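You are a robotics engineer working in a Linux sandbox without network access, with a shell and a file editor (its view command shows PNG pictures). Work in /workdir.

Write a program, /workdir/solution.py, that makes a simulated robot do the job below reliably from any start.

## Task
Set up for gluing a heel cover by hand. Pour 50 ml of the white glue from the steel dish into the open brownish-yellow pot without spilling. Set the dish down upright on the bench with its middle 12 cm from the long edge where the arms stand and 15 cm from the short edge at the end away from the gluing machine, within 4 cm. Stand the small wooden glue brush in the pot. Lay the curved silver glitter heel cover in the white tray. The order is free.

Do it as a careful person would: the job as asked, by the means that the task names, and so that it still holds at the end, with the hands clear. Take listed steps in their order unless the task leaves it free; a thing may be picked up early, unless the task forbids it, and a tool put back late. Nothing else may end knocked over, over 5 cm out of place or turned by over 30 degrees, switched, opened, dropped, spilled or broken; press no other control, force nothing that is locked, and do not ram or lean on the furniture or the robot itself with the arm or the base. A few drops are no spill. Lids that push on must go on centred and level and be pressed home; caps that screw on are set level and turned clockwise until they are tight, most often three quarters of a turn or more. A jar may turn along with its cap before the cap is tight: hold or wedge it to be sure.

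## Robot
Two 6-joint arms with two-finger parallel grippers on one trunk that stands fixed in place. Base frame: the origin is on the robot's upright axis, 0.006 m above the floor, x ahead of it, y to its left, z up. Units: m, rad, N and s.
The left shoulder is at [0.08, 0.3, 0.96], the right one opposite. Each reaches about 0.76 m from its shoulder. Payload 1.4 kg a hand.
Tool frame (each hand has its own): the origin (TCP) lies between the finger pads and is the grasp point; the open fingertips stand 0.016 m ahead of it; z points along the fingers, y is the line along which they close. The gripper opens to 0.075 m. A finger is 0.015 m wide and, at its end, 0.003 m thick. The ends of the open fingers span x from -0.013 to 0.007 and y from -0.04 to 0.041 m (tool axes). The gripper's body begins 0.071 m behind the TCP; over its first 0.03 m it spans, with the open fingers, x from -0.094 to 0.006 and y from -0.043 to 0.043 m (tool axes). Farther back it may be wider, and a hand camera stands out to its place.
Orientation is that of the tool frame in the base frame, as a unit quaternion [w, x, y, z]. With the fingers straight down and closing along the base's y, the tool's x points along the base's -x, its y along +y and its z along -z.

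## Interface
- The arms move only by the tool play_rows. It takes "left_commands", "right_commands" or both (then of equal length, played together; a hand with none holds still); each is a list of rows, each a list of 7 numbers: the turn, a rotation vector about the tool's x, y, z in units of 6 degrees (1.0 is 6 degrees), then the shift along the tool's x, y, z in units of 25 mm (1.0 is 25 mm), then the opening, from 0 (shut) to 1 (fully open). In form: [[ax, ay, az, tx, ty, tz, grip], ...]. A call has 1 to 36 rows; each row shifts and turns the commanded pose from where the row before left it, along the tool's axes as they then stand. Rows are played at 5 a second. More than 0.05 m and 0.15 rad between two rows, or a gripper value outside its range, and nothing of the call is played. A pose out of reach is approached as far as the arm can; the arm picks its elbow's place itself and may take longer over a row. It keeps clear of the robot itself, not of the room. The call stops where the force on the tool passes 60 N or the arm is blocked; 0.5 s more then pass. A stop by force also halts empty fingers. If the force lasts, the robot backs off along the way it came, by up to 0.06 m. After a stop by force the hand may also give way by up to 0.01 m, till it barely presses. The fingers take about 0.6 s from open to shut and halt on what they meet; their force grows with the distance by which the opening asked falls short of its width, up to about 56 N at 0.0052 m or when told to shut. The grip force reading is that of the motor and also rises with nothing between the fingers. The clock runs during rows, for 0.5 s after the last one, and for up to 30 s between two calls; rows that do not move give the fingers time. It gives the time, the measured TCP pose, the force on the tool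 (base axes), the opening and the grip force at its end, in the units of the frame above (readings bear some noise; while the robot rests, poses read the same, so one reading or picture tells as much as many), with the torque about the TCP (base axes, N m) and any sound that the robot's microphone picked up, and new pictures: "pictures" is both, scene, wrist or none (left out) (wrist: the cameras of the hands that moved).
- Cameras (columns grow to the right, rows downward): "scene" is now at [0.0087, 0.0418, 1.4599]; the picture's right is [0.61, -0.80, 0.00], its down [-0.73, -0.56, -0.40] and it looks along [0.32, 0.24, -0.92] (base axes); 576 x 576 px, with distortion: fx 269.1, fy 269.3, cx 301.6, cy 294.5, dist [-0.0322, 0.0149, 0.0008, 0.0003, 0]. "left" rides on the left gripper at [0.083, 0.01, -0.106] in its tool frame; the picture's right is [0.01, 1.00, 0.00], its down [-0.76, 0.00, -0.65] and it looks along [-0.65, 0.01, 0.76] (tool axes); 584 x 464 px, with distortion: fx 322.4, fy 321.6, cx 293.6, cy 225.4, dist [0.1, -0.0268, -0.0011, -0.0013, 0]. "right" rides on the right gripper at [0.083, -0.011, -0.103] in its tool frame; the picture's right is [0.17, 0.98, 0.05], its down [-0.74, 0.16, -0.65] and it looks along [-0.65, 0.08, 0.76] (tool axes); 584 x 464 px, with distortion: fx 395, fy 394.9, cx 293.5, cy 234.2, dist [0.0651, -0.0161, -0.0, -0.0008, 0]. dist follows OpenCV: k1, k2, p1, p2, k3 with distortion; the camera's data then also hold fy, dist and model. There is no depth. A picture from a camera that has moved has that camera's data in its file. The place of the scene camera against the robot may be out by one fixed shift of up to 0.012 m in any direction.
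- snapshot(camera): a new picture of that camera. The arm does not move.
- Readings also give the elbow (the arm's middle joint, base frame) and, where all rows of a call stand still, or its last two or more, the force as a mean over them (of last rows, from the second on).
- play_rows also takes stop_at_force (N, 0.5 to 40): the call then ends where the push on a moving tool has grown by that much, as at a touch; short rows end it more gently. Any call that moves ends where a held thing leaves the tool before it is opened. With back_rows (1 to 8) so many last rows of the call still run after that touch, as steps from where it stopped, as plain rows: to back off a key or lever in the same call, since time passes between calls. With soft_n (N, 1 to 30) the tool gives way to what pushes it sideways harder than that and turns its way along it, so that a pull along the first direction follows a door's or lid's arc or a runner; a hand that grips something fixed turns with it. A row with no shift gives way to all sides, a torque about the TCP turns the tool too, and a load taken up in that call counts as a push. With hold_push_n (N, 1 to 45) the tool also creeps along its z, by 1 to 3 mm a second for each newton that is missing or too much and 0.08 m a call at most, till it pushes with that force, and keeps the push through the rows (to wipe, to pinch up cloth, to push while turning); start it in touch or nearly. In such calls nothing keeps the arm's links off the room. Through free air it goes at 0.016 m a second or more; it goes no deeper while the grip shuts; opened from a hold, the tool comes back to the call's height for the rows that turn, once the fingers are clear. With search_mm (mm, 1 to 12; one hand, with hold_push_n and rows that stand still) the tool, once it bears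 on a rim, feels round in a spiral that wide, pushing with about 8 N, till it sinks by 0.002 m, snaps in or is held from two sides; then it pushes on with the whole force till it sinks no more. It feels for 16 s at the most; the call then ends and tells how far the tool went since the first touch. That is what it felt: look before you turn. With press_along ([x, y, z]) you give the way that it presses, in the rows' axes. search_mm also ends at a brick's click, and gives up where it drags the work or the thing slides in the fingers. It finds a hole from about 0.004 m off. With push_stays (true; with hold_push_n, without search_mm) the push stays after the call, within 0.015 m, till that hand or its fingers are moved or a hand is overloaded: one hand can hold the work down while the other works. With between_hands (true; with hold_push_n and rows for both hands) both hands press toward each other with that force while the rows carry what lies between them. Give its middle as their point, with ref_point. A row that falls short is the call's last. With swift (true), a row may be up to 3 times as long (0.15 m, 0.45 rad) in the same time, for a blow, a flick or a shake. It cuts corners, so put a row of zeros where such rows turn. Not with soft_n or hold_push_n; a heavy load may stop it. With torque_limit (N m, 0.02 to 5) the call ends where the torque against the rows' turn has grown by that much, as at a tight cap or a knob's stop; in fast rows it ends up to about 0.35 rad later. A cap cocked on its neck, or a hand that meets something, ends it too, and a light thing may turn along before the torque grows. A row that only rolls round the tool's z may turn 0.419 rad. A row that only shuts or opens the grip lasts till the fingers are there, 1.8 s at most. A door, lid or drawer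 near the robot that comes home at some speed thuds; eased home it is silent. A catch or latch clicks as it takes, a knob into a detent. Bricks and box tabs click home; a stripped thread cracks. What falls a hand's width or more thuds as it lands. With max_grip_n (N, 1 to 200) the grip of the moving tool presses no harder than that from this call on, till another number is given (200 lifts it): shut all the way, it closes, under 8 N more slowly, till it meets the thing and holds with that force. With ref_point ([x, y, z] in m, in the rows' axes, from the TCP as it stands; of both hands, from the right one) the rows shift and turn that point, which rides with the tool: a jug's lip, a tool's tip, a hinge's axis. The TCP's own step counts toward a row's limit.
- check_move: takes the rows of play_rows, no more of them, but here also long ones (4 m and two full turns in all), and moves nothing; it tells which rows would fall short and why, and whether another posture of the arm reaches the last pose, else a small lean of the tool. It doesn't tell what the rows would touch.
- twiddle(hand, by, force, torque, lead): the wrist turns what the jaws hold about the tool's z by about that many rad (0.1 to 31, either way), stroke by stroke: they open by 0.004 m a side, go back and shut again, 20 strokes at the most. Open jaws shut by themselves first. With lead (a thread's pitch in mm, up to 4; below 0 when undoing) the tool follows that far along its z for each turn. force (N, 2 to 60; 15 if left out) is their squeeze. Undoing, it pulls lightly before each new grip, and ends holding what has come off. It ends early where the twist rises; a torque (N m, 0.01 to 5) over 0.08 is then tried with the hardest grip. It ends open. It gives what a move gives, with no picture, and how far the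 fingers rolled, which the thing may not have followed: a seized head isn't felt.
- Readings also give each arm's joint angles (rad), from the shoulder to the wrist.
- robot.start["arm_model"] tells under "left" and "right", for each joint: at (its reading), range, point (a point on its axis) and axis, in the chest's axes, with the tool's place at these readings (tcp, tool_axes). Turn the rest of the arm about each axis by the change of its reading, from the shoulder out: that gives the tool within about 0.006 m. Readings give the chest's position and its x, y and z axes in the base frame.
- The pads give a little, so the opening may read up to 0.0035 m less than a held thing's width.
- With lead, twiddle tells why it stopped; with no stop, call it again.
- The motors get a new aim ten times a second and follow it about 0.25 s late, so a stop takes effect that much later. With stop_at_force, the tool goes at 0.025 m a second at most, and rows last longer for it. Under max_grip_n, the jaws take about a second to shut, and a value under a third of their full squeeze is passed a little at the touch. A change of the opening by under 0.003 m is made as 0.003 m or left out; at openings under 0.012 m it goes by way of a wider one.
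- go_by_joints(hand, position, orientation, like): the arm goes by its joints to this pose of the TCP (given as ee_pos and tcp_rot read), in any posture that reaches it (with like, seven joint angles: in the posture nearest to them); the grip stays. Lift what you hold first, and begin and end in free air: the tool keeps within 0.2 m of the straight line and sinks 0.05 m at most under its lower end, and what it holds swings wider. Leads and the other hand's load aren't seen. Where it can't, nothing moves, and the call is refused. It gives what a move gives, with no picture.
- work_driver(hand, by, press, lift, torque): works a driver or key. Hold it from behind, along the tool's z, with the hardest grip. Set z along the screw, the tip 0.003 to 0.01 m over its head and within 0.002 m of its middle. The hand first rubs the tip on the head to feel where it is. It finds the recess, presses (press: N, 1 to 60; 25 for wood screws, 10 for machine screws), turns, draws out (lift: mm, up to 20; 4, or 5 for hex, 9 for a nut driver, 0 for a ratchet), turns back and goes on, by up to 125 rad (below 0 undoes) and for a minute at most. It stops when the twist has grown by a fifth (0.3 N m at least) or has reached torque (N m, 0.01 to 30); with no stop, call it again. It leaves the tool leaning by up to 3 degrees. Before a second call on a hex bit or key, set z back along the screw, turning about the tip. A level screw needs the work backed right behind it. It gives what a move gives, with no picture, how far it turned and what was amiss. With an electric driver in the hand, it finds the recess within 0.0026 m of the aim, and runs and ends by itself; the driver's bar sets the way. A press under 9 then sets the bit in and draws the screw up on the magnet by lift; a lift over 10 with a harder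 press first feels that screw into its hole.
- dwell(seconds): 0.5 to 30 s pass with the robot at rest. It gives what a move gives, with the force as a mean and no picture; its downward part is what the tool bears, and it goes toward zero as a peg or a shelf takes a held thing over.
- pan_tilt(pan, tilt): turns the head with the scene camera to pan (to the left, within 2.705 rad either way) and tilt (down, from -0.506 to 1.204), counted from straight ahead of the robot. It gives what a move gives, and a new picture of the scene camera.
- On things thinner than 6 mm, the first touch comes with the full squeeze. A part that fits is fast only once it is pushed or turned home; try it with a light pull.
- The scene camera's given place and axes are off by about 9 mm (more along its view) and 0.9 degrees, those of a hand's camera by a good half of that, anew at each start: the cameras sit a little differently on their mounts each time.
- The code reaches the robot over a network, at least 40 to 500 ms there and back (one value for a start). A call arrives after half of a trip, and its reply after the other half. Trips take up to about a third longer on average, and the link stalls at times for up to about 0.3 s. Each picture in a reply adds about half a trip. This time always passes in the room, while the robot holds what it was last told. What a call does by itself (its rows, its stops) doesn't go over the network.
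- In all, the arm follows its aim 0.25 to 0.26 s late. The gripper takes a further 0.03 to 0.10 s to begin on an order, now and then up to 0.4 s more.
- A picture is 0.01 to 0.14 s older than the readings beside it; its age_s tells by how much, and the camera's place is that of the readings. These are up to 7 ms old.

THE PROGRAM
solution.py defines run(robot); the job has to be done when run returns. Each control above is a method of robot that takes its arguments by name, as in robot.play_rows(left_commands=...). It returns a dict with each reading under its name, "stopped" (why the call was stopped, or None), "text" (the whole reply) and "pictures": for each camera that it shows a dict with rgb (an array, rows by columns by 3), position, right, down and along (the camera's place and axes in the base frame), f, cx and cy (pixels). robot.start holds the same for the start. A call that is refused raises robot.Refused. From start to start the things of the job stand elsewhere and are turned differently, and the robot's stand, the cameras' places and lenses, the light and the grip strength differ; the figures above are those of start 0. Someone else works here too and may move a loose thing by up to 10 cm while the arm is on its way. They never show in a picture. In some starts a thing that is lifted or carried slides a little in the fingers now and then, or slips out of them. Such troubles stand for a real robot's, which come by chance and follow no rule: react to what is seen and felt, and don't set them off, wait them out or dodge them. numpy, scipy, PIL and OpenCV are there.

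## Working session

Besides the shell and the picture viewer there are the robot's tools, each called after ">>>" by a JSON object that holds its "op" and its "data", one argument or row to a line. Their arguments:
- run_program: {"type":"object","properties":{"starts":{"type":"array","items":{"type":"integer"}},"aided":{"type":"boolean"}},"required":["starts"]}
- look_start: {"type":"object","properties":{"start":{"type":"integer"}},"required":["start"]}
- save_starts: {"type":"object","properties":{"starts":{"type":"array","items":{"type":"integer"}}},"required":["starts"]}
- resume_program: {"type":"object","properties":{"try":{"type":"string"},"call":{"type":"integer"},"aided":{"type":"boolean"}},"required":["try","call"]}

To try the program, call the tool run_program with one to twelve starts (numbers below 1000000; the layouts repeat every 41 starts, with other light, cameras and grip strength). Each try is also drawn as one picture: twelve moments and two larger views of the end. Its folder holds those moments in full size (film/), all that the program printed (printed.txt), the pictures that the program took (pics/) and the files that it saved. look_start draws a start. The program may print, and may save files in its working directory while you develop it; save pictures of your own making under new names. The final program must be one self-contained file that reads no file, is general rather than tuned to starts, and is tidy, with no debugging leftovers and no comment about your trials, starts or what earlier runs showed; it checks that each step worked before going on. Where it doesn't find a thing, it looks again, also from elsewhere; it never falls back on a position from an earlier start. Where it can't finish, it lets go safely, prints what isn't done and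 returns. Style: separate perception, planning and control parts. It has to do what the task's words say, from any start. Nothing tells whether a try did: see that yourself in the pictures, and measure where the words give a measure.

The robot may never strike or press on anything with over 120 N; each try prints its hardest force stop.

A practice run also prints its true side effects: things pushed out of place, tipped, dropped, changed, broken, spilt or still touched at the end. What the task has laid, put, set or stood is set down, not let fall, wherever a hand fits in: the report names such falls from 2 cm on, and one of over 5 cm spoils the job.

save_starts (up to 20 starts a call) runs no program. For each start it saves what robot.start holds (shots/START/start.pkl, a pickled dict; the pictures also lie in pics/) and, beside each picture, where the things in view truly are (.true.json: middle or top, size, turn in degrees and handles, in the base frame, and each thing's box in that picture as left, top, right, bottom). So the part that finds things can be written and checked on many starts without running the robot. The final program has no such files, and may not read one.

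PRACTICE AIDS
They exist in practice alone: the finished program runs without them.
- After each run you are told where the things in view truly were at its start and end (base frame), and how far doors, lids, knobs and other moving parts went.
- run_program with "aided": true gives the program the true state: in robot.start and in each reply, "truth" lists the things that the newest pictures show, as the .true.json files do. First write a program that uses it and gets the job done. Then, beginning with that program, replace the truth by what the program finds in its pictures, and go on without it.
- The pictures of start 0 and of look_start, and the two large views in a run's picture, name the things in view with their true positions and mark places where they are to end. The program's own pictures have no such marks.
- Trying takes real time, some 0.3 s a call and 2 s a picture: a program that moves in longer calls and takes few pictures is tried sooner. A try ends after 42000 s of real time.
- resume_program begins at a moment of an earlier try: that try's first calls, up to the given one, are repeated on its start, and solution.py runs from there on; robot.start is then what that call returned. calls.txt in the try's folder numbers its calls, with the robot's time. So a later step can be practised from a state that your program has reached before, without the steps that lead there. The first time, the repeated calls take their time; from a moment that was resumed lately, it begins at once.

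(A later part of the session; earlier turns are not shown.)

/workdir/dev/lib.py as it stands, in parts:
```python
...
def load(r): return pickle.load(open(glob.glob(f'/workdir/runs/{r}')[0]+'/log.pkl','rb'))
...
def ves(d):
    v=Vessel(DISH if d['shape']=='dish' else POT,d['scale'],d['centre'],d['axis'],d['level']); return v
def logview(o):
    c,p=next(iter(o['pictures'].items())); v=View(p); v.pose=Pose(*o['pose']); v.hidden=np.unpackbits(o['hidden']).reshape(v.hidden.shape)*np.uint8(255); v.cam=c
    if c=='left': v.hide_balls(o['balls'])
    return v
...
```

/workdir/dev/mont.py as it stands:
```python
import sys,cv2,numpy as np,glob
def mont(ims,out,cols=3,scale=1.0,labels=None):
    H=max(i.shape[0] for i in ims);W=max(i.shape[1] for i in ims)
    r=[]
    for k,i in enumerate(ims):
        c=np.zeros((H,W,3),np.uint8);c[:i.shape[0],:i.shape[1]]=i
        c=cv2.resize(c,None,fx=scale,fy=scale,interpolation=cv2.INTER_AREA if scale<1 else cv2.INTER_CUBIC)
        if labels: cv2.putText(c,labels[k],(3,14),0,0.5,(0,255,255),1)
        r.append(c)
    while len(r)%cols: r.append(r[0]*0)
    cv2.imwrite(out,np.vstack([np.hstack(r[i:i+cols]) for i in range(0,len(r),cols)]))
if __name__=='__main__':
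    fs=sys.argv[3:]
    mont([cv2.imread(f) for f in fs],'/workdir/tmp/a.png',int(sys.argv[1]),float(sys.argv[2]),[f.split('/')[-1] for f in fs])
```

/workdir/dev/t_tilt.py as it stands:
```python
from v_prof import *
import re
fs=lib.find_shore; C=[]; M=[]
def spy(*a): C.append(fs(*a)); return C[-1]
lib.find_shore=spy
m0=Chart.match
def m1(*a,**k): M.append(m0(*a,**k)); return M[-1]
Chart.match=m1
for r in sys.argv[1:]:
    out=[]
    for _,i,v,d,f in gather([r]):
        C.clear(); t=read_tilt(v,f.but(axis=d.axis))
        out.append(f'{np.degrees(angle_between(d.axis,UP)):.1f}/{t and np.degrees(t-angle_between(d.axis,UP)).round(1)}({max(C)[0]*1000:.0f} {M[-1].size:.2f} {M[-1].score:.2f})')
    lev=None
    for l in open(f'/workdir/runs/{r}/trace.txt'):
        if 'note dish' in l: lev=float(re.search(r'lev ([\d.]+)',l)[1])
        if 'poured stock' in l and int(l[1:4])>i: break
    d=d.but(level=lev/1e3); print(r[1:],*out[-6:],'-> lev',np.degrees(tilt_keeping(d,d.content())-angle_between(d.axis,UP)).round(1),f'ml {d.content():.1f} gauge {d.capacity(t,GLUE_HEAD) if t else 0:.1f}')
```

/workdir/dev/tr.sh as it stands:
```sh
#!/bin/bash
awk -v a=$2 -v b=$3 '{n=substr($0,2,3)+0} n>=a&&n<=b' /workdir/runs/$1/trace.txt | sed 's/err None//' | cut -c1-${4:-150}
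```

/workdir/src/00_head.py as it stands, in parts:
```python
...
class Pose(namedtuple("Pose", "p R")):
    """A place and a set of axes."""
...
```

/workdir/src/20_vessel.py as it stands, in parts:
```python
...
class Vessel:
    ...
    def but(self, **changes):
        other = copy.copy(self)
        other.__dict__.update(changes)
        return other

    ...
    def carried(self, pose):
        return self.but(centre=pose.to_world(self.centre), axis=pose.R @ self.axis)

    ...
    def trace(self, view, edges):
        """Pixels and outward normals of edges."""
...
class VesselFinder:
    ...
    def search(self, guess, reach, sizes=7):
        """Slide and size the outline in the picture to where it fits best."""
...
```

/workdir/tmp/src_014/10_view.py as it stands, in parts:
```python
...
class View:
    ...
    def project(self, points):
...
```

>>> {"op": "run_program", "data": {
  "starts": [20,24,27,31,33,34,38,39,2]
}}

```text
start 20: the program ran to its end; ended at 332 s after 220 calls; force stops 0; side effects: none; picture: runs/024_start20/film.png
truly, at the start (base frame, m): steel glue dish middle [0.6, -0.279, 0.786], turned -38.0 degrees; yellow glue pot middle [0.476, -0.124, 0.808], turned -3.0 degrees; bench back strip top [0.263, 0.086, 0.765], turned 128.0 degrees; glue brush middle [0.369, -0.214, 0.77], turned -42.0 degrees; long glitter heel cover middle [0.358, -0.049, 0.765], its own corners [[0.394, -0.029, 0.765], [0.374, 0.025, 0.765], [0.301, -0.098, 0.765], [0.359, -0.09, 0.765]], 100% lying open; white work tray middle [0.287, 0.085, 0.78], turned -124.0 degrees; rubber stamp middle [0.446, 0.228, 0.806], turned 99.0 degrees; batch card middle [0.333, 0.299, 0.774], turned 137.0 degrees; glued block of batch cards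 middle [0.333, 0.292, 0.77], turned 130.0 degrees; tally sheet middle [0.433, 0.396, 0.778], its own corners [[0.547, 0.394, 0.778], [0.472, 0.502, 0.778], [0.32, 0.398, 0.778], [0.394, 0.289, 0.778]], 100% lying open; tally book middle [0.447, 0.405, 0.772], turned 124.0 degrees; large shoe heel middle [0.533, 0.2, 0.778], turned 21.0 degrees; yellow pull ring middle [0.358, 0.464, 0.767], turned 136.0 degrees; small shoe heel middle [0.48, 0.117, 0.774], turned -6.0 degrees; large shoe heel middle [0.625, 0.361, 0.791], turned 105.0 degrees; glue pot lid middle [0.366, 0.535, 0.769], turned 128.0 degrees
truly, at the end (base frame, m): steel glue dish middle [0.617, -0.36, 0.786], turned -13.0 degrees; yellow glue pot middle [0.484, -0.123, 0.808], turned -3.0 degrees; bench back strip top [0.263, 0.086, 0.765], turned 128.0 degrees; glue brush middle [0.488, -0.114, 0.828], turned -10.0 degrees; long glitter heel cover middle [0.283, 0.098, 0.774], its own corners [[0.252, 0.089, 0.772], [0.278, 0.037, 0.769], [0.334, 0.134, 0.77], [0.276, 0.128, 0.769]], 97% lying open; white work tray middle [0.287, 0.086, 0.78], turned -124.0 degrees; yellow pull ring middle [0.358, 0.464, 0.767], turned 136.0 degrees; tally sheet middle [0.433, 0.396, 0.778], its own corners [[0.547, 0.394, 0.778], [0.472, 0.502, 0.778], [0.32, 0.398, 0.778], [0.394, 0.289, 0.778]], 100% lying open; batch card middle [0.333, 0.299, 0.774], turned 137.0 degrees; tally book middle [0.447, 0.405, 0.772], turned 124.0 degrees; glued block of batch cards middle [0.333, 0.292, 0.77], turned 130.0 degrees; glue pot lid middle [0.366, 0.535, 0.769], turned 128.0 degrees; wooden mallet middle [0.285, 0.594, 0.82], turned -170.0 degrees; rubber stamp middle [0.446, 0.228, 0.806], turned 99.0 degrees; tangle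 of rubber bands middle [0.236, 0.597, 0.785], turned 143.0 degrees; tangle of rubber bands middle [0.273, 0.646, 0.785], turned 143.0 degrees
[  9   23.1] scale 1.0272 true {} head [ 39.9 -35.8  -4.2] cam [[-2.1, -2.0, -3.1], [-1.8, -2.1, -3.5]] goal [ 0.6054 -0.3558  0.7631]
[ 47   71.1] RECOVER Trouble('the right arm stopped: stopped in row 1 (right hand): the held thing left the tool; the commanded pose is now the measured one')
Done: laying the heel cover in the tray.
[151  230.3] poured 50.0
[172  268.8] poured stock 51.4
Done: pouring 50 ml of glue into the pot.
Done: setting the dish down by the bench's corner.
Done: standing the brush in the pot.
wall 1962 clock 331.6 calls 221

start 24: the program ran to its end; ended at 434 s after 228 calls; force stops 0; side effects: none; picture: runs/024_start24/film.png
truly, at the start (base frame, m): steel glue dish middle [0.62, -0.263, 0.788], turned 62.0 degrees; yellow glue pot middle [0.53, -0.172, 0.811], turned -150.0 degrees; bench back strip top [0.282, 0.061, 0.767], turned 133.0 degrees; glue brush middle [0.479, -0.268, 0.772], turned 117.0 degrees; long glitter heel cover middle [0.387, -0.066, 0.768], its own corners [[0.422, -0.044, 0.768], [0.397, 0.009, 0.768], [0.334, -0.12, 0.768], [0.391, -0.107, 0.768]], 100% lying open; white work tray middle [0.29, 0.082, 0.783], turned -142.0 degrees; batch card middle [0.335, 0.279, 0.777], turned 142.0 degrees; glued block of batch cards middle [0.335, 0.272, 0.773], turned 135.0 degrees; tally sheet middle [0.427, 0.384, 0.781], its own corners [[0.541, 0.391, 0.781], [0.458, 0.493, 0.781], [0.314, 0.376, 0.781], [0.397, 0.274, 0.781]], 100% lying open; tally book middle [0.441, 0.394, 0.775], turned 129.0 degrees; rubber stamp middle [0.424, 0.151,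 0.809], turned 116.0 degrees; yellow pull ring middle [0.347, 0.446, 0.77], turned 141.0 degrees; large shoe heel middle [0.506, 0.158, 0.78], turned 40.0 degrees; glue pot lid middle [0.349, 0.517, 0.772], turned 133.0 degrees; large shoe heel middle [0.621, 0.364, 0.794], turned 109.0 degrees; medium shoe heel middle [0.618, 0.149, 0.779], turned -127.0 degrees
truly, at the end (base frame, m): steel glue dish middle [0.666, -0.369, 0.788], turned 60.0 degrees; yellow glue pot middle [0.53, -0.172, 0.811], turned -150.0 degrees; bench back strip top [0.282, 0.061, 0.767], turned 133.0 degrees; glue brush middle [0.54, -0.153, 0.829], turned -106.0 degrees; long glitter heel cover middle [0.287, 0.087, 0.775], its own corners [[0.255, 0.086, 0.772], [0.253, 0.028, 0.772], [0.35, 0.112, 0.772], [0.292, 0.119, 0.772]], 100% lying open; white work tray middle [0.29, 0.082, 0.783], turned -142.0 degrees; yellow pull ring middle [0.347, 0.446, 0.77], turned 141.0 degrees; tally sheet middle [0.427, 0.384, 0.781], its own corners [[0.541, 0.391, 0.781], [0.458, 0.493, 0.781], [0.314, 0.376, 0.781], [0.397, 0.274, 0.781]], 100% lying open; tally book middle [0.441, 0.394, 0.775], turned 129.0 degrees; glue pot lid middle [0.349, 0.517, 0.772], turned 133.0 degrees; batch card middle [0.335, 0.279, 0.777], turned 142.0 degrees; glued block of batch cards middle [0.335, 0.272, 0.773], turned 135.0 degrees; wooden mallet middle [0.264, 0.57, 0.823], turned -166.0 degrees; tangle of rubber bands middle [0.215, 0.569, 0.788], turned 148.0 degrees; tangle of rubber bands middle [0.248, 0.621, 0.788], turned 148.0 degrees; bundle of maroon heel covers middle [0.366, 0.625, 0.771], turned 138.0 degrees
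[  7   23.0] scale 1.0301 true {} head [16.3 -3.9 -3.9] cam [[8.3, 1.4, -5.2]] goal [ 0.6642 -0.3664  0.765 ]
[ 54  108.8] RECOVER Trouble("the cover doesn't show in the tray")
[ 68  140.2] RECOVER Trouble("something is in the arm's way")
Done: laying the heel cover in the tray.
[125  249.9] poured 50.0
[145  293.6] poured stock 50.9
Done: pouring 50 ml of glue into the pot.
Done: setting the dish down by the bench's corner.
Done: standing the brush in the pot.
wall 1997 clock 434.1 calls 229

start 27: the program ran to its end; ended at 338 s after 222 calls; force stops 0; side effects: none; picture: runs/024_start27/film.png
truly, at the start (base frame, m): steel glue dish middle [0.571, -0.261, 0.766], turned 110.0 degrees; yellow glue pot middle [0.552, -0.045, 0.788], turned -34.0 degrees; bench back strip top [0.328, 0.091, 0.746], turned 133.0 degrees; glue brush middle [0.462, -0.154, 0.75], turned 149.0 degrees; long glitter heel cover middle [0.43, -0.033, 0.746], its own corners [[0.464, -0.011, 0.746], [0.44, 0.04, 0.746], [0.378, -0.085, 0.746], [0.434, -0.072, 0.746]], 100% lying open; white work tray middle [0.287, 0.197, 0.761], turned -48.0 degrees; batch card middle [0.38, 0.303, 0.754], turned 142.0 degrees; glued block of batch cards middle [0.381, 0.296, 0.75], turned 135.0 degrees; rubber stamp middle [0.444, 0.194, 0.786], turned 136.0 degrees; tally sheet middle [0.47, 0.404, 0.758], its own corners [[0.581, 0.411, 0.758], [0.5, 0.51, 0.758], [0.36, 0.398, 0.758], [0.44, 0.298, 0.758]], 100% lying open; tally book middle [0.483, 0.414, 0.753], turned 129.0 degrees; yellow pull ring middle [0.392, 0.465, 0.748], turned 141.0 degrees; large shoe heel middle [0.572, 0.203, 0.758], turned 29.0 degrees; glue pot lid middle [0.394, 0.534, 0.75],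 turned 133.0 degrees; small shoe heel middle [0.551, 0.099, 0.755], turned -12.0 degrees; large shoe heel middle [0.659, 0.385, 0.772], turned 109.0 degrees
truly, at the end (base frame, m): steel glue dish middle [0.694, -0.323, 0.766], turned 119.0 degrees; yellow glue pot middle [0.556, -0.045, 0.788], turned -34.0 degrees; bench back strip top [0.328, 0.091, 0.746], turned 133.0 degrees; glue brush middle [0.562, -0.042, 0.807], turned -15.0 degrees; long glitter heel cover middle [0.291, 0.21, 0.755], its own corners [[0.288, 0.239, 0.75], [0.232, 0.229, 0.75], [0.321, 0.157, 0.75], [0.319, 0.214, 0.75]], 95% lying open; white work tray middle [0.287, 0.197, 0.761], turned -48.0 degrees; yellow pull ring middle [0.392, 0.465, 0.748], turned 141.0 degrees; wooden mallet middle [0.312, 0.586, 0.799], turned -166.0 degrees; tally sheet middle [0.47, 0.404, 0.758], its own corners [[0.581, 0.411, 0.758], [0.5, 0.51, 0.758], [0.36, 0.398, 0.758], [0.44, 0.298, 0.758]], 100% lying open; glue pot lid middle [0.394, 0.534, 0.75], turned 133.0 degrees; batch card middle [0.38, 0.303, 0.754], turned 142.0 degrees; tally book middle [0.483, 0.414, 0.753], turned 129.0 degrees; glued block of batch cards middle [0.381, 0.296, 0.75], turned 135.0 degrees; tangle of rubber bands middle [0.264, 0.585, 0.765], turned 148.0 degrees; tangle of rubber bands middle [0.296, 0.635, 0.765], turned 148.0 degrees; rubber stamp middle [0.444, 0.194, 0.786], turned 136.0 degrees
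[  7   17.0] scale 1.008 true {} head [ -3.    3.3 -16. ] cam [[-4.6, -1.6, 1.2]] goal [ 0.6976 -0.3283  0.7416]
Done: laying the heel cover in the tray.
[125  195.1] poured 50.0
[146  234.3] poured stock 51.3
Done: pouring 50 ml of glue into the pot.
Done: setting the dish down by the bench's corner.
Done: standing the brush in the pot.
wall 1815 clock 338.2 calls 223

start 31: the program ran to its end; ended at 413 s after 234 calls; force stops 0; side effects: none; picture: runs/024_start31/film.png
truly, at the start (base frame, m): steel glue dish middle [0.629, -0.201, 0.767], turned 163.0 degrees; yellow glue pot middle [0.483, -0.059, 0.789], turned 129.0 degrees; bench back strip top [0.292, 0.126, 0.746], turned 132.0 degrees; glue brush middle [0.4, -0.165, 0.751], turned 143.0 degrees; long glitter heel cover middle [0.392, 0.001, 0.747], its own corners [[0.426, 0.022, 0.747], [0.403, 0.074, 0.747], [0.34, -0.051, 0.747], [0.395, -0.039, 0.747]], 100% lying open; white work tray middle [0.333, 0.112, 0.761], turned 53.0 degrees; rubber stamp middle [0.432, 0.221, 0.787], turned 117.0 degrees; batch card middle [0.346, 0.337, 0.755], turned 141.0 degrees; glued block of batch cards middle [0.346, 0.33, 0.751], turned 134.0 degrees; tally sheet middle [0.438, 0.437, 0.76], its own corners [[0.548, 0.442, 0.759], [0.469, 0.543, 0.759], [0.327, 0.432, 0.76], [0.406, 0.331, 0.759]], 100% lying open; tally book middle [0.451, 0.447, 0.753], turned 128.0 degrees; large shoe heel middle [0.546, 0.262, 0.759], turned 20.0 degrees; yellow pull ring middle [0.309, 0.493, 0.749], turned 100.0 degrees; small shoe heel middle [0.525, 0.126, 0.756], turned -22.0 degrees; medium shoe heel middle [0.616, 0.19, 0.757], turned -139.0 degrees; large shoe heel middle [0.626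, 0.416, 0.772], turned 109.0 degrees
truly, at the end (base frame, m): steel glue dish middle [0.66, -0.3, 0.767], turned 157.0 degrees; yellow glue pot middle [0.483, -0.058, 0.789], turned 129.0 degrees; bench back strip top [0.292, 0.126, 0.746], turned 132.0 degrees; glue brush middle [0.494, -0.078, 0.807], turned 95.0 degrees; long glitter heel cover middle [0.336, 0.118, 0.754], its own corners [[0.303, 0.111, 0.752], [0.323, 0.057, 0.751], [0.391, 0.146, 0.751], [0.335, 0.15, 0.751]], 100% lying open; white work tray middle [0.333, 0.112, 0.761], turned 53.0 degrees; yellow pull ring middle [0.309, 0.493, 0.749], turned 100.0 degrees; batch card middle [0.346, 0.337, 0.755], turned 141.0 degrees; tally sheet middle [0.438, 0.437, 0.76], its own corners [[0.548, 0.442, 0.759], [0.469, 0.543, 0.759], [0.327, 0.432, 0.76], [0.406, 0.331, 0.759]], 100% lying open; glued block of batch cards middle [0.346, 0.33, 0.751], turned 134.0 degrees; tally book middle [0.451, 0.447, 0.753], turned 128.0 degrees; glue pot lid middle [0.363, 0.568, 0.751], turned 132.0 degrees; rubber stamp middle [0.432, 0.221, 0.787], turned 117.0 degrees; large shoe heel middle [0.546, 0.262, 0.759], turned 20.0 degrees; medium shoe heel middle [0.598, 0.481, 0.757], turned 52.0 degrees; bundle of red heel covers middle [0.53, 0.622, 0.753], turned 168.0 degrees
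[  7   23.0] scale 1.0146 true {} head [ -4.5 -23.4 -22.9] cam [] goal [ 0.6628 -0.2981  0.7391]
Done: laying the heel cover in the tray.
[138  249.6] poured 50.0
[159  292.9] poured stock 50.4
Done: pouring 50 ml of glue into the pot.
Done: setting the dish down by the bench's corner.
Done: standing the brush in the pot.
wall 2117 clock 413.3 calls 235

start 33: the program ran to its end; ended at 361 s after 198 calls; force stops 0; side effects: none; picture: runs/024_start33/film.png
truly, at the start (base frame, m): steel glue dish middle [0.572, -0.275, 0.767], turned -146.0 degrees; yellow glue pot middle [0.497, -0.056, 0.789], turned -164.0 degrees; bench back strip top [0.299, 0.123, 0.746], turned 130.0 degrees; glue brush middle [0.472, -0.214, 0.751], turned -155.0 degrees; long glitter heel cover middle [0.394, -0.006, 0.747], its own corners [[0.429, 0.013, 0.747], [0.407, 0.066, 0.747], [0.339, -0.056, 0.747], [0.395, -0.046, 0.747]], 100% lying open; white work tray middle [0.289, 0.172, 0.761], turned 37.0 degrees; batch card middle [0.362, 0.332, 0.755], turned 139.0 degrees; glued block of batch cards middle [0.362, 0.325, 0.751], turned 132.0 degrees; rubber stamp middle [0.435, 0.208, 0.787], turned 126.0 degrees; tally sheet middle [0.457, 0.428, 0.759], its own corners [[0.568, 0.429, 0.759], [0.493, 0.532, 0.759], [0.347, 0.427, 0.759], [0.422, 0.323, 0.759]], 100% lying open; large shoe heel middle [0.535, 0.238, 0.759], turned 26.0 degrees; tally book middle [0.471, 0.437, 0.754], turned 126.0 degrees; yellow pull ring middle [0.383, 0.493, 0.749], turned 138.0 degrees; small shoe heel middle [0.561, 0.128, 0.756], turned -71.0 degrees; large shoe heel middle [0.645, 0.399, 0.772], turned 106.0 degrees; glue pot lid middle [0.389, 0.562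, 0.751], turned 130.0 degrees
truly, at the end (base frame, m): steel glue dish middle [0.646, -0.312, 0.767], turned -132.0 degrees; yellow glue pot middle [0.477, -0.113, 0.789], turned -164.0 degrees; bench back strip top [0.299, 0.123, 0.746], turned 130.0 degrees; glue brush middle [0.481, -0.116, 0.799], turned 143.0 degrees; long glitter heel cover middle [0.286, 0.186, 0.756], its own corners [[0.253, 0.186, 0.756], [0.262, 0.13, 0.751], [0.344, 0.203, 0.751], [0.288, 0.216, 0.751]], 99% lying open; white work tray middle [0.289, 0.172, 0.761], turned 37.0 degrees; batch card middle [0.362, 0.332, 0.755], turned 139.0 degrees; glued block of batch cards middle [0.362, 0.325, 0.751], turned 132.0 degrees; yellow pull ring middle [0.383, 0.493, 0.749], turned 138.0 degrees; tally sheet middle [0.457, 0.428, 0.759], its own corners [[0.568, 0.429, 0.759], [0.493, 0.532, 0.759], [0.347, 0.427, 0.759], [0.422, 0.323, 0.759]], 100% lying open; tally book middle [0.471, 0.437, 0.754], turned 126.0 degrees; wooden mallet middle [0.309, 0.618, 0.8], turned -169.0 degrees; glue pot lid middle [0.389, 0.562, 0.751], turned 130.0 degrees; tangle of rubber bands middle [0.261, 0.619, 0.766], turned 145.0 degrees; rubber stamp middle [0.435, 0.208, 0.787], turned 126.0 degrees; large shoe heel middle [0.535, 0.238, 0.759], turned 26.0 degrees
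[  7   20.8] scale 0.9982 true {} head [ 17.7 -19.9  -4.1] cam [[8.6, -0.5, -4.3]] goal [ 0.6457 -0.3088  0.7451]
Done: laying the heel cover in the tray.
[112  207.5] poured 50.0
[133  251.4] poured stock 50.7
Done: pouring 50 ml of glue into the pot.
Done: setting the dish down by the bench's corner.
Done: standing the brush in the pot.
wall 1938 clock 361.0 calls 199

start 34: the program ran to its end; ended at 347 s after 202 calls; force stops 0; side effects: none; picture: runs/024_start34/film.png
truly, at the start (base frame, m): steel glue dish middle [0.536, -0.305, 0.755], turned 75.0 degrees; yellow glue pot middle [0.474, -0.096, 0.777], turned -171.0 degrees; bench back strip top [0.265, 0.072, 0.735], turned 131.0 degrees; glue brush middle [0.392, -0.187, 0.74], turned 10.0 degrees; long glitter heel cover middle [0.361, -0.052, 0.736], its own corners [[0.394, -0.032, 0.736], [0.373, 0.019, 0.736], [0.309, -0.101, 0.736], [0.363, -0.091, 0.736]], 100% lying open; white work tray middle [0.24, 0.057, 0.75], turned 36.0 degrees; batch card middle [0.322, 0.277, 0.744], turned 140.0 degrees; glued block of batch cards middle [0.322, 0.271, 0.74], turned 133.0 degrees; rubber stamp middle [0.409, 0.2, 0.775], turned 143.0 degrees; tally sheet middle [0.413, 0.373, 0.748], its own corners [[0.521, 0.376, 0.747], [0.445, 0.476, 0.748], [0.305, 0.37, 0.748], [0.381, 0.27, 0.747]], 100% lying open; tally book middle [0.426, 0.382, 0.742], turned 127.0 degrees; yellow pull ring middle [0.339, 0.435, 0.738], turned 139.0 degrees; glue pot lid middle [0.343, 0.502, 0.74], turned 131.0 degrees; wooden mallet middle [0.264, 0.555, 0.787], turned -168.0 degrees; large shoe heel middle [0.531, 0.212, 0.747], turned 20.0 degrees; tangle of rubber bands middle [0.217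, 0.555, 0.754], turned 146.0 degrees
truly, at the end (base frame, m): steel glue dish middle [0.616, -0.332, 0.755], turned 127.0 degrees; yellow glue pot middle [0.482, -0.101, 0.777], turned -172.0 degrees; bench back strip top [0.265, 0.072, 0.735], turned 131.0 degrees; glue brush middle [0.503, -0.106, 0.793], turned 142.0 degrees; long glitter heel cover middle [0.241, 0.046, 0.744], its own corners [[0.274, 0.042, 0.742], [0.269, 0.097, 0.74], [0.179, 0.036, 0.743], [0.231, 0.016, 0.74]], 100% lying open; white work tray middle [0.24, 0.057, 0.75], turned 36.0 degrees; tally sheet middle [0.413, 0.373, 0.748], its own corners [[0.521, 0.376, 0.747], [0.445, 0.476, 0.748], [0.305, 0.37, 0.748], [0.381, 0.27, 0.747]], 100% lying open; yellow pull ring middle [0.339, 0.435, 0.738], turned 139.0 degrees; tally book middle [0.426, 0.382, 0.742], turned 127.0 degrees; batch card middle [0.322, 0.277, 0.744], turned 140.0 degrees; glue pot lid middle [0.343, 0.502, 0.74], turned 131.0 degrees; glued block of batch cards middle [0.322, 0.271, 0.74], turned 133.0 degrees; wooden mallet middle [0.264, 0.555, 0.787], turned -168.0 degrees; rubber stamp middle [0.409, 0.2, 0.775], turned 143.0 degrees; tangle of rubber bands middle [0.217, 0.555, 0.754], turned 146.0 degrees; medium shoe heel middle [0.553, 0.43, 0.746], turned 33.0 degrees
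[ 11   28.7] scale 1.006 true {} head [ 28.3  15.7 -14.9] cam [] goal [ 0.6354 -0.3319  0.7331]
Done: laying the heel cover in the tray.
[129  227.2] poured 50.0
[148  266.9] poured stock 52.0
Done: pouring 50 ml of glue into the pot.
Done: setting the dish down by the bench's corner.
Done: standing the brush in the pot.
wall 2021 clock 346.8 calls 203

start 38: the program ran to its end; ended at 472 s after 300 calls; force stops 0; side effects: none; picture: runs/024_start38/film.png
truly, at the start (base frame, m): steel glue dish middle [0.596, -0.309, 0.762], turned -132.0 degrees; yellow glue pot middle [0.516, -0.219, 0.784], turned 139.0 degrees; bench back strip top [0.307, 0.005, 0.741], turned 129.0 degrees; glue brush middle [0.429, -0.307, 0.746], turned -86.0 degrees; long glitter heel cover middle [0.4, -0.126, 0.742], its own corners [[0.435, -0.107, 0.742], [0.415, -0.054, 0.742], [0.345, -0.175, 0.742], [0.401, -0.166, 0.742]], 100% lying open; white work tray middle [0.332, -0.005, 0.756], turned -102.0 degrees; tally sheet middle [0.472, 0.307, 0.754], its own corners [[0.582, 0.305, 0.754], [0.509, 0.41, 0.754], [0.361, 0.308, 0.754], [0.434, 0.203, 0.754]], 100% lying open; yellow pull ring middle [0.398, 0.373, 0.744], turned 137.0 degrees; tally book middle [0.485, 0.315, 0.748], turned 125.0 degrees; batch card middle [0.374, 0.212, 0.75], turned 138.0 degrees; glued block of batch cards middle [0.374, 0.206, 0.746], turned 131.0 degrees; glue pot lid middle [0.405, 0.442, 0.746], turned 129.0 degrees; rubber stamp middle [0.462, 0.081, 0.782], turned 110.0 degrees; large shoe heel middle [0.57, 0.145, 0.754], turned 15.0 degrees; wooden mallet middle [0.327, 0.499, 0.795], turned -170.0 degrees; medium shoe heel middle [0.635, 0.341, 0.752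], turned 49.0 degrees
truly, at the end (base frame, m): steel glue dish middle [0.651, -0.431, 0.762], turned -144.0 degrees; yellow glue pot middle [0.516, -0.219, 0.784], turned 138.0 degrees; bench back strip top [0.307, 0.005, 0.741], turned 129.0 degrees; glue brush middle [0.533, -0.231, 0.8], turned 123.0 degrees; long glitter heel cover middle [0.337, -0.004, 0.748], its own corners [[0.361, 0.015, 0.746], [0.33, 0.062, 0.746], [0.303, -0.06, 0.746], [0.352, -0.031, 0.746]], 100% lying open; white work tray middle [0.332, -0.005, 0.756], turned -102.0 degrees; wooden mallet middle [0.327, 0.499, 0.795], turned -170.0 degrees; tangle of rubber bands middle [0.279, 0.502, 0.761], turned 144.0 degrees; glue pot lid middle [0.405, 0.442, 0.746], turned 129.0 degrees; tangle of rubber bands middle [0.315, 0.55, 0.761], turned 144.0 degrees; yellow pull ring middle [0.398, 0.373, 0.744], turned 137.0 degrees; tangle of rubber bands middle [0.212, 0.551, 0.76], turned 144.0 degrees; bundle of maroon heel covers middle [0.43, 0.545, 0.745], turned 133.0 degrees; tangle of rubber bands middle [0.246, 0.6, 0.761], turned 144.0 degrees; rubber band tin middle [0.229, 0.576, 0.76], turned 144.0 degrees; tally sheet middle [0.472, 0.307, 0.754], its own corners [[0.582, 0.305, 0.754], [0.509, 0.41, 0.754], [0.361, 0.308, 0.754], [0.434, 0.203, 0.754]], 100% lying open
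[  7   19.6] scale 1.0006 true {} head [  3.9 -12.1 -10.4] cam [] goal [ 0.652  -0.4355  0.7377]
Done: laying the heel cover in the tray.
[110  177.8] poured 50.0
[131  218.4] poured stock 44.1
[131  218.4] RECOVER Trouble('only about 44 ml are in the pot')
[134  222.6] poured stock 44.1
[180  295.6] poured 50.0
[200  333.2] poured stock 54.3
Done: pouring 50 ml of glue into the pot.
Done: setting the dish down by the bench's corner.
[223  362.2] RECOVER Trouble('the right arm stopped: stopped in row 6 (right hand): the held thing left the tool; the commanded pose is now the measured one')
Done: standing the brush in the pot.
wall 2319 clock 471.8 calls 301

start 39: the program ran to its end; ended at 331 s after 174 calls; force stops 0; side effects: none; picture: runs/024_start39/film.png
truly, at the start (base frame, m): steel glue dish middle [0.594, -0.185, 0.743], turned -141.0 degrees; yellow glue pot middle [0.446, -0.122, 0.765], turned 115.0 degrees; bench back strip top [0.29, 0.084, 0.723], turned 132.0 degrees; glue brush middle [0.428, -0.229, 0.728], turned -48.0 degrees; long glitter heel cover middle [0.388, -0.039, 0.724], its own corners [[0.421, -0.018, 0.724], [0.398, 0.033, 0.724], [0.336, -0.089, 0.724], [0.391, -0.077, 0.724]], 100% lying open; white work tray middle [0.306, 0.117, 0.738], turned 132.0 degrees; rubber stamp middle [0.43, 0.207, 0.763], turned 146.0 degrees; small shoe heel middle [0.504, 0.078, 0.732], turned -39.0 degrees; glued block of batch cards middle [0.344, 0.284, 0.728], turned 134.0 degrees; batch card middle [0.344, 0.29, 0.732], turned 141.0 degrees; large shoe heel middle [0.543, 0.035, 0.731], turned 135.0 degrees; large shoe heel middle [0.539, 0.158, 0.735], turned 86.0 degrees; medium shoe heel middle [0.595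, 0.0, 0.734], turned 153.0 degrees; medium shoe heel middle [0.611, 0.049, 0.734], turned -29.0 degrees
truly, at the end (base frame, m): steel glue dish middle [0.658, -0.324, 0.743], turned -147.0 degrees; yellow glue pot middle [0.446, -0.122, 0.765], turned 115.0 degrees; bench back strip top [0.29, 0.084, 0.723], turned 132.0 degrees; glue brush middle [0.444, -0.117, 0.774], turned -63.0 degrees; long glitter heel cover middle [0.305, 0.128, 0.733], its own corners [[0.302, 0.1, 0.731], [0.357, 0.104, 0.731], [0.288, 0.183, 0.728], [0.275, 0.129, 0.728]], 93% lying open; white work tray middle [0.306, 0.117, 0.738], turned 132.0 degrees; yellow pull ring middle [0.359, 0.448, 0.726], turned 140.0 degrees; glue pot lid middle [0.362, 0.516, 0.728], turned 132.0 degrees; wooden mallet middle [0.282, 0.568, 0.775], turned -167.0 degrees; tally sheet middle [0.434, 0.388, 0.736], its own corners [[0.542, 0.392, 0.735], [0.465, 0.491, 0.736], [0.326, 0.383, 0.736], [0.403, 0.284, 0.735]], 100% lying open; tally book middle [0.447, 0.397, 0.73], turned 128.0 degrees; tangle of rubber bands middle [0.235, 0.567, 0.742], turned 147.0 degrees; batch card middle [0.344, 0.29, 0.732], turned 141.0 degrees; glued block of batch cards middle [0.344, 0.284, 0.728], turned 134.0 degrees; tangle of rubber bands middle [0.268, 0.616, 0.742], turned 147.0 degrees; bundle of maroon heel covers middle [0.38, 0.618, 0.726], turned 137.0 degrees
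truly, parts that move: power knob turns from 0 (shut) to 90 (open) degrees: 0 at the start, 0 to 0 on the way, 0 at the end
[  7   22.2] scale 0.9699 true {} head [24.7  3.2 -6.4] cam [] goal [ 0.6562 -0.3259  0.7286]
Done: laying the heel cover in the tray.
[107  204.6] poured 50.0
[127  248.3] poured stock 51.9
Done: pouring 50 ml of glue into the pot.
Done: setting the dish down by the bench's corner.
Done: standing the brush in the pot.
wall 2050 clock 331.1 calls 175

start 2: the program ran to its end; ended at 366 s after 226 calls; force stops 0; side effects: none; picture: runs/024_start2/film.png
truly, at the start (base frame, m): steel glue dish middle [0.608, -0.233, 0.775], turned -136.0 degrees; yellow glue pot middle [0.523, -0.073, 0.797], turned 43.0 degrees; bench back strip top [0.283, 0.106, 0.754], turned 138.0 degrees; glue brush middle [0.404, -0.115, 0.759], turned -112.0 degrees; long glitter heel cover middle [0.396, -0.009, 0.755], its own corners [[0.427, 0.016, 0.755], [0.399, 0.065, 0.755], [0.348, -0.065, 0.755], [0.403, -0.048, 0.755]], 100% lying open; white work tray middle [0.281, 0.089, 0.769], turned -20.0 degrees; rubber stamp middle [0.435, 0.221, 0.795], turned 137.0 degrees; batch card middle [0.316, 0.321, 0.763], turned 147.0 degrees; glued block of batch cards middle [0.317, 0.315, 0.759], turned 140.0 degrees; large shoe heel middle [0.491, 0.27, 0.767], turned 46.0 degrees; tally sheet middle [0.397, 0.43, 0.768], its own corners [[0.506, 0.446, 0.767], [0.418, 0.539, 0.767], [0.288, 0.414, 0.767], [0.377, 0.322, 0.767]], 100% lying open; tally book middle [0.409, 0.441, 0.762], turned 134.0 degrees; small shoe heel middle [0.523, 0.139, 0.764], turned 6.0 degrees; yellow pull ring middle [0.273, 0.476, 0.757], turned 114.0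 degrees; large shoe heel middle [0.587, 0.427, 0.78], turned 114.0 degrees; medium shoe heel middle [0.598, 0.201, 0.765], turned -147.0 degrees
truly, at the end (base frame, m): steel glue dish middle [0.683, -0.283, 0.775], turned -122.0 degrees; yellow glue pot middle [0.525, -0.072, 0.797], turned 43.0 degrees; bench back strip top [0.283, 0.106, 0.754], turned 138.0 degrees; glue brush middle [0.542, -0.085, 0.814], turned 133.0 degrees; long glitter heel cover middle [0.281, 0.094, 0.763], its own corners [[0.264, 0.12, 0.76], [0.222, 0.082, 0.759], [0.328, 0.054, 0.76], [0.309, 0.108, 0.759]], 99% lying open; white work tray middle [0.281, 0.089, 0.769], turned -20.0 degrees; tally sheet middle [0.397, 0.43, 0.768], its own corners [[0.506, 0.446, 0.767], [0.418, 0.539, 0.767], [0.288, 0.414, 0.767], [0.377, 0.322, 0.767]], 100% lying open; tally book middle [0.409, 0.441, 0.762], turned 134.0 degrees; yellow pull ring middle [0.273, 0.476, 0.757], turned 114.0 degrees; batch card middle [0.316, 0.321, 0.763], turned 147.0 degrees; glued block of batch cards middle [0.317, 0.315, 0.759], turned 140.0 degrees; glue pot lid middle [0.31, 0.553, 0.759], turned 138.0 degrees; wooden mallet middle [0.223, 0.597, 0.808], turned -161.0 degrees; tangle of rubber bands middle [0.176, 0.592, 0.774], turned 153.0 degrees; rubber stamp middle [0.435, 0.221, 0.795], turned 137.0 degrees; large shoe heel middle [0.491, 0.27, 0.767], turned 46.0 degrees
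[  7   18.8] scale 1.0048 true {} head [16.3 -1.3 -6. ] cam [[3.1, -5.8, 2.7], [3.0, -5.9, 2.7]] goal [ 0.6876 -0.2876  0.7454]
Done: laying the heel cover in the tray.
[136  217.1] poured 50.0
[158  260.5] poured stock 52.4
Done: pouring 50 ml of glue into the pot.
Done: setting the dish down by the bench's corner.
Done: standing the brush in the pot.
wall 1912 clock 366.2 calls 227
```

```bash
cd /workdir && dev/tr.sh 024_start24 44 75 | cut -c1-140; dev/tr.sh 024_start38 55 201 | grep -E 'aim|note dish|poured|hold' | cut -c1-130; grep -h "cover share" runs/02[234]*/trace.txt | awk '{print $NF}' | sort -n | tr '\n' ' '; python - <<'E'
import glob,re
for r in sorted(glob.glob('runs/024*')):
    T=open(r+'/trace.txt').read().split('\n')
    out=[]
    for l in T:
        if 'aim off' in l:
            lag=[float(x) for x in re.search(r'lag \[(.*?)\]',l)[1].split()]; off=[float(x) for x in re.search(r'off \[(.*?)\]',l)[1].split()]
            out.append(f'{lag[2]:.0f}({(lag[0]**2+lag[1]**2)**.5:.0f};{off[2]:.0f})')
        if 'pot support' in l: out.append('S'+l.split()[-1])
    print(r[5:],*out[:12])
E
```

```text
[ 46   94.0] touch_down True right lag [-0.5 -0.6  5.7] z 24.9 Fz 0.8 M 0.01 g 2.6 10.7
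[ 51  104.5] set_grip None right lag [-0.1 -0.4  1.6] z 26.8 Fz 0.8 M -0.03 g 64.6 0.1
[ 54  108.8] note tray [0.286 0.082 0.781] d 0.34 yaw 40  1.00/0.84 1.00/0.84  
[ 54  108.8] cover share 0.14
[ 54  108.8] !! do Trouble the cover doesn't show in the tray
[ 54  108.8] RECOVER Trouble("the cover doesn't show in the tray")
[ 54  108.8] ===== laying the heel cover in the tray
[ 54  108.8] plan_cover (0.0, 0, False) 0.0s
[ 54  108.8] plan_cover (0.26, 10, False) 0.0s
[ 56  110.8] note tray [0.286 0.081 0.781] d 0.34 yaw 40  1.00/0.84 1.00/0.84  
[ 56  110.8] cover share 0.16
[ 58  114.3] creased None
[ 58  114.3] not seen heel cover
[ 60  118.1] creased None
[ 60  118.1] not seen heel cover
[ 62  125.1] creased None
[ 63  127.8] creased None
[ 64  130.6] creased None
[ 66  134.3] creased None
[ 66  134.3] note heel cover [0.28  0.074 0.766] d 0.39 yaw 43  1.00/0.41 0.97/0.69  
[ 68  140.2] creased None
[ 68  140.2] note heel cover [0.275 0.091 0.766] d 0.29 yaw 45  0.99/0.60 0.99/0.60  
[ 68  140.2] plan_cover (0.0, 0, False) 0.0s
[ 68  140.2] !! do Trouble something is in the arm's way
[ 68  140.2] RECOVER Trouble("something is in the arm's way")
[ 68  140.2] ===== laying the heel cover in the tray
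[ 68  140.2] plan_cover (0.0, 0, False) 0.0s
[ 68  140.2] plan_cover (0.0, 0, False) 0.0s
[ 71  148.3] note tray [0.285 0.081 0.781] d 0.35 yaw 40  1.00/0.84 1.00/0.84  
[ 71  148.3] cover share 0.22
[ 71  148.3] ===== pouring 50 ml of glue into the pot
[ 73  154.8] note dish [ 0.619 -0.26   0.782] d 0.23 sup 0.95 lev 24.9 ml 78.9 shore 0.81  [-1.7 -0.9]
[ 75  161.4] note pot [ 0.533 -0.167  0.812] d 0.25 sup 0.95  [-1.2  1.7]
[ 64  101.2] note dish [ 0.6   -0.312  0.754] d 0.22 sup 0.97 lev 22.0 ml 89.5 shore 0.76  [-0.8  2.8]
[ 73  124.6] note dish [ 0.601 -0.31   0.755] d 0.19 sup 1.00 lev 21.6 ml 92.1 shore 0.58  [-0.5  1.4]
[ 77  129.0] note dish [ 0.601 -0.312  0.755] d 0.17 sup 0.93 lev 21.5 ml 92.8 shore 0.47  [-0.7  1.5]
[ 87  140.7] hold 18.0 axis [ 1.1 -1.1] g 4.1 trim [ 9.2 -1.3 12.1] lag [ 0.3 -0.3 -0.2]
[ 89  143.7] hold 18.0 axis [ 2.3 -0.2] g 3.9 trim [ 9.2 -1.3 12.1] lag [ 2.6 -2.  -3.3]
[ 92  147.7] hold 18.0 axis [2.  0.7] g 3.9 trim [ 3.3  3.7 11.7] lag [-0.7 -0.1  1.1]
[ 97  154.2] aim off [ 7.6 -0.3 -8.3] tilt [18.5 17.   0.   0. ] lag [-0.7 -0.2  1.7] sup 0.97
[100  157.3] aim off [ 7.7 -0.5 -8.9] tilt [18.5 17.7  0.   0. ] lag [0.1 0.3 0.3] sup 0.98
[102  163.9] aim off [ 8.5 -1.2 -9.5] tilt [33.3 31.   0.   0. ] lag [-1.9 -0.4 -0.9] sup 0.89
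[104  167.7] aim off [  8.   -1.5 -10. ] tilt [38.7 36.4  0.   0. ] lag [-1.2  0.4  0.7] sup 0.91
[106  170.9] aim off [  8.2  -1.6 -10.2] tilt [41.9 39.7 51.   4.8] lag [-0.8  0.3  0.1] sup 0.87
[108  173.4] aim off [  8.2  -1.8 -10.5] tilt [41.9 39.7 55.4  9.6] lag [-0.9  0.3  0.3] sup 0.92
[110  177.8] aim off [  8.3  -1.9 -10.6] tilt [41.9 39.7  0.   9.6] lag [-0.9  0.6  0.5] sup 0.90
[110  177.8] poured 50.0
[114  191.0] hold 18.0 axis [ 1.  -0.4] g 3.9 trim [4.2 0.9 7.4] lag [0.1 3.3 9.5]
[131  218.4] note dish [ 0.651 -0.431  0.754] d 0.2 sup 0.92 lev 29.5 ml 47.3 shore 0.96  [-0.  -1.9]
[131  218.4] poured stock 44.1
[134  222.6] note dish [ 0.65  -0.43   0.755] d 0.22 sup 0.97 lev 29.7 ml 46.0 shore 0.88  [-0.7 -1.9]
[134  222.6] poured stock 44.1
[145  244.8] note dish [ 0.652 -0.438  0.756] d 0.19 sup 0.93 lev 29.7 ml 46.0 shore 0.47  [-0.3  0.1]
[147  246.2] note dish [ 0.653 -0.438  0.756] d 0.19 sup 0.94 lev 29.7 ml 46.0 shore 0.52  [-0.3  0.1]
[149  247.8] note dish [ 0.653 -0.438  0.755] d 0.17 sup 0.92 lev 29.7 ml 46.0 shore 0.38  [-0.4  0.1]
[163  262.7] hold 27.0 axis [0.1 0.3] g 4.6 trim [ 5.3 -3.5  1.2] lag [-0.5 -0.2 -0.6]
[165  265.8] hold 27.0 axis [ 1.2 -0.3] g 4.6 trim [ 5.3 -3.5  1.2] lag [ 1.  -0.2 -1.3]
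[168  273.6] hold 27.0 axis [1.  0.5] g 4.6 trim [3.5 1.8 0. ] lag [ 1.2 -1.2 -0.1]
[172  280.6] aim off [ 3.6  4.7 -3.6] tilt [30.2 27.7  0.   0. ] lag [-0.2  0.6 -0.5] sup 0.87
[176  284.8] aim off [ 4.7  3.7 -5.7] tilt [30.2 28.7  0.   0. ] lag [-0.9  0.2 -0.7] sup 0.94
[178  290.7] aim off [ 4.7  4.1 -5.5] tilt [42.8 39.9  0.   0. ] lag [-1.   1.  -2.7] sup 0.92
[180  295.6] aim off [ 5.1  3.1 -6.9] tilt [45.4 42.7  0.   0. ] lag [-0.6  0.6 -1.8] sup 0.95
[180  295.6] poured 50.0
[184  308.0] hold 27.0 axis [0.6 0.1] g 4.6 trim [ 4.6  1.1 10.8] lag [ 2.1  4.7 16.2]
[200  333.2] note dish [ 0.648 -0.43   0.754] d 0.22 sup 0.97 lev 32.0 ml 33.8 shore 0.95  [-0.9 -2. ]
[200  333.2] poured stock 54.3
0.0 0.0 0.0 0.01 0.01 0.01 0.01 0.01 0.01 0.02 0.02 0.02 0.02 0.02 0.02 0.02 0.02 0.02 0.02 0.02 0.02 0.03 0.03 0.03 0.03 0.03 0.03 0.03 0.14 0.16 0.22 0.26 0.28 0.28 0.31 0.33 0.33 0.34 0.35 0.35 0.36 0.37 0.38 0.38 0.4 0.41 0.41 0.41 0.41 0.42 0.44 0.44 0.44 0.5 0.53 024_start2 -1(0;-8) 0(0;-7) -0(2;-8) 1(1;-10) 2(1;-12) 3(2;-13) 2(3;-13)
024_start20 2(1;-6) -1(1;-7) -1(0;-8) 0(1;-7) 2(1;-9) 1(1;-10) 0(2;-11)
024_start24 3(1;-10) 2(1;-11) -2(2;-11) -0(2;-13) -0(3;-13) 1(2;-15) 1(2;-16)
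024_start27 -2(1;-1) 0(0;-2) -1(3;-1) 3(3;-2) 1(3;-3) 4(4;-4) 1(4;-4)
024_start31 1(0;-11) 0(0;-11) -0(1;-12) 1(1;-13) 2(1;-14) 4(2;-15) 4(3;-17)
024_start33 1(1;-10) 2(1;-10) -1(1;-11) 1(1;-12) -1(2;-13) 1(2;-12) 1(1;-14)
024_start34 4(1;9) -1(0;10) 0(2;12) 0(2;13) 2(1;14) 0(1;16) -0(1;18)
024_start38 2(1;-8) 0(0;-9) -1(2;-10) 1(1;-10) 0(1;-10) 0(1;-10) 0(1;-11) -0(1;-4) -1(1;-6) -3(1;-6) -2(1;-7)
024_start39 2(1;-4) -1(1;-3) 1(0;-5) 7(4;-7) 3(3;-9) 2(3;-10) 1(4;-10)
```

```bash
cd /workdir/dev && cat t_share.py | head -20; cat > t_x.py <<'E'
from lib import *
ims=[]
L=load('024_start24'); ims.append(cv2.resize(logview(L[54][1]).rgb[...,::-1],(504,400)))
L=load('024_start38')
for i in (104,106,108):
    o=L[i][1]; v=logview(o); d=ves(o['in_hand']).carried(Pose(*o['tools']['right'])).but(level=None)
    im=cv2.resize(v.rgb[...,::-1],None,fx=2,fy=2,interpolation=cv2.INTER_CUBIC); ims.append(cv2.getRectSubPix(im,(400,400),tuple(map(float,(v.project(d.p)*2).round()))))
cv2.imwrite('/workdir/tmp/a.png',np.hstack(ims))
E
OMP_NUM_THREADS=1 python t_x.py; for r in $(ls ../runs | grep -E '^0(23|24)'); do OMP_NUM_THREADS=1 timeout 100 python t_tilt.py $r 2>&1 | tail -1 | sed -E 's/ [01]\.[0-9]{2} / /g'; done
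```

```text
from lib import *
import os,re
ims=[]
for d in sorted(glob.glob('/workdir/runs/0[12]*/trace.txt')):
    r=d.split('/')[-2]; p=f'/workdir/tmp/c_{r}.pkl'
    if not os.path.exists(p):
        L=load(r); pickle.dump([(int(l[1:4]),{k:L[int(l[1:4])][1][k] for k in ('pictures','pose','hidden','balls','bench','places')}) for l in open(d) if 'cover share' in l],open(p,'wb'))
    rows=pickle.load(open(p,'rb'))
    for i,o in rows[:1]+rows[1:][-1:]:
        v=logview(o); b=Bench(Pose(*o['bench'][0]),o['bench'][1]); t=find_flat(v,b,TRAY,Pose(*o['places']['tray']))
        if t is None: continue
        ch=Chart(v,t.raised(-.027),(-.1,.1),(-.06,.06),.001); im=sample(v.rgb,v.project(ch.points))[:120,:200,::-1].copy()
        cv2.putText(im,f'{r[1:3]}_{r[9:]}:{i} {cover_share(v,t,b.scale):.2f}',(2,12),0,.45,(0,0,255),1); ims.append(im); print(f'{r[1:3]}_{r[9:]}:{i}={cover_share(v,t,b.scale):.2f}',end=' ')
ims=ims[-48:]
while len(ims)%6: ims.append(ims[0]*0)
cv2.imwrite('/workdir/tmp/a.png',np.vstack([np.hstack(ims[k:k+6]) for k in range(0,len(ims),6)]))
23_start11 19.4/None(6 0.66) 32.9/None(11 0.53) 37.6/None(7 0.57) 41.3/-0.4(49 0.59) 43.2/-3.6(24 0.59) 45.4/0.6(16 0.57) -> lev -0.4 ml 36.7 gauge 34.5
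23_start13 20.1/None(3 0.60) 35.1/None(6 0.32) 41.3/None(15 0.35) 46.0/None(15 0.36) 48.3/None(14 0.31) 50.9/None(22 0.31) -> lev 0.3 ml 21.6 gauge 0.0
23_start15 22.8/None(5 0.62) 26.3/None(6 0.53) 26.6/None(10 0.55) 39.5/0.5(19 0.66) 42.4/None(4 0.58) 44.1/None(4 0.51) -> lev 3.6 ml 29.8 gauge 0.0
23_start17 21.7/10.4(20 0.54) 36.9/1.2(38 0.64) 41.5/0.4(22 0.60) 47.8/-0.8(22 0.57) 51.6/None(19 0.44) 53.7/2.8(44 0.61) -> lev 4.2 ml 13.8 gauge 15.3
23_start18 21.4/None(5 0.64) 36.0/None(6 0.51) 42.2/None(8 0.58) 47.2/None(7 0.46) 49.9/None(6 0.46) 51.7/None(5 0.41) -> lev -0.2 ml 22.2 gauge 0.0
23_start2 17.8/15.5(13 0.61) 31.6/None(6 0.53) 36.7/None(3 0.57) 40.4/None(10 0.52) 41.8/None(4 0.53) 43.0/None(6 0.51) -> lev 1.8 ml 35.1 gauge 0.0
23_start4 36.9/None(6 0.48) 31.3/6.8(23 0.64) 31.5/6.3(26 0.63) 46.1/None(12 0.59) 48.1/None(9 0.54) 50.3/None(18 0.44) -> lev -0.3 ml 30.1 gauge 0.0
23_start8 17.1/None(2 0.64) 31.6/None(9 0.53) 36.9/None(5 0.58) 39.7/1.9(16 0.59) 41.0/1.1(14 0.58) 42.5/None(9 0.59) -> lev 0.4 ml 36.4 gauge 0.0
23_start9 19.4/None(5 0.67) 33.4/None(6 0.54) 38.8/None(4 0.59) 43.4/None(7 0.62) 45.5/None(6 0.61) 47.1/None(7 0.55) -> lev 1.1 ml 26.7 gauge 0.0
24_start2 17.7/None(6 0.61) 31.7/None(7 0.54) 36.8/None(6 0.59) 39.7/None(9 0.59) 41.5/None(7 0.57) 42.9/None(8 0.57) -> lev 1.9 ml 35.6 gauge 0.0
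24_start20 18.5/None(7 0.61) 32.6/None(7 0.53) 36.7/None(10 0.53) 40.2/-2.5(40 0.53) 42.4/-1.4(49 0.50) 44.1/-0.3(40 0.54) -> lev -0.1 ml 39.7 gauge 40.2
24_start24 21.1/None(4 0.42) 35.3/None(3 0.49) 41.3/None(5 0.52) 45.9/None(3 0.51) 47.8/None(6 0.47) 49.3/None(5 0.39) -> lev 1.0 ml 27.3 gauge 0.0
24_start27 20.4/None(4 0.64) 34.0/None(7 0.56) 39.8/None(8 0.61) 43.7/None(10 0.62) 45.8/None(7 0.62) 47.8/None(6 0.60) -> lev 0.9 ml 28.1 gauge 0.0
24_start31 18.9/None(4 0.61) 32.8/None(4 0.52) 37.3/None(11 0.59) 41.5/2.2(36 0.52) 41.6/0.5(53 0.54) 43.3/None(50 0.45) -> lev 1.2 ml 37.2 gauge 0.0
24_start33 18.3/None(3 0.68) 32.3/0.6(14 0.53) 36.8/0.5(13 0.60) 39.7/None(5 0.61) 42.2/0.1(14 0.59) 44.0/-2.3(12 0.49) -> lev 0.5 ml 35.4 gauge 41.8
24_start34 20.1/None(3 0.65) 34.1/None(4 0.39) 40.0/None(5 0.39) 44.4/-15.8(13 0.52) 46.4/-17.7(12 0.52) 48.4/None(11 0.48) -> lev 2.2 ml 24.9 gauge 0.0
24_start38 39.7/15.6(15 0.52) 39.7/None(9 0.53) 27.7/None(6 0.51) 28.7/None(8 0.48) 39.9/None(6 0.39) 42.7/None(6 0.38) -> lev 2.6 ml 34.1 gauge 0.0
24_start39 18.1/None(7 0.64) 32.1/1.1(17 0.55) 36.7/None(6 0.57) 40.2/None(11 0.56) 42.6/-0.7(15 0.54) 44.4/-0.2(18 0.55) -> lev 2.4 ml 28.3 gauge 33.2
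```

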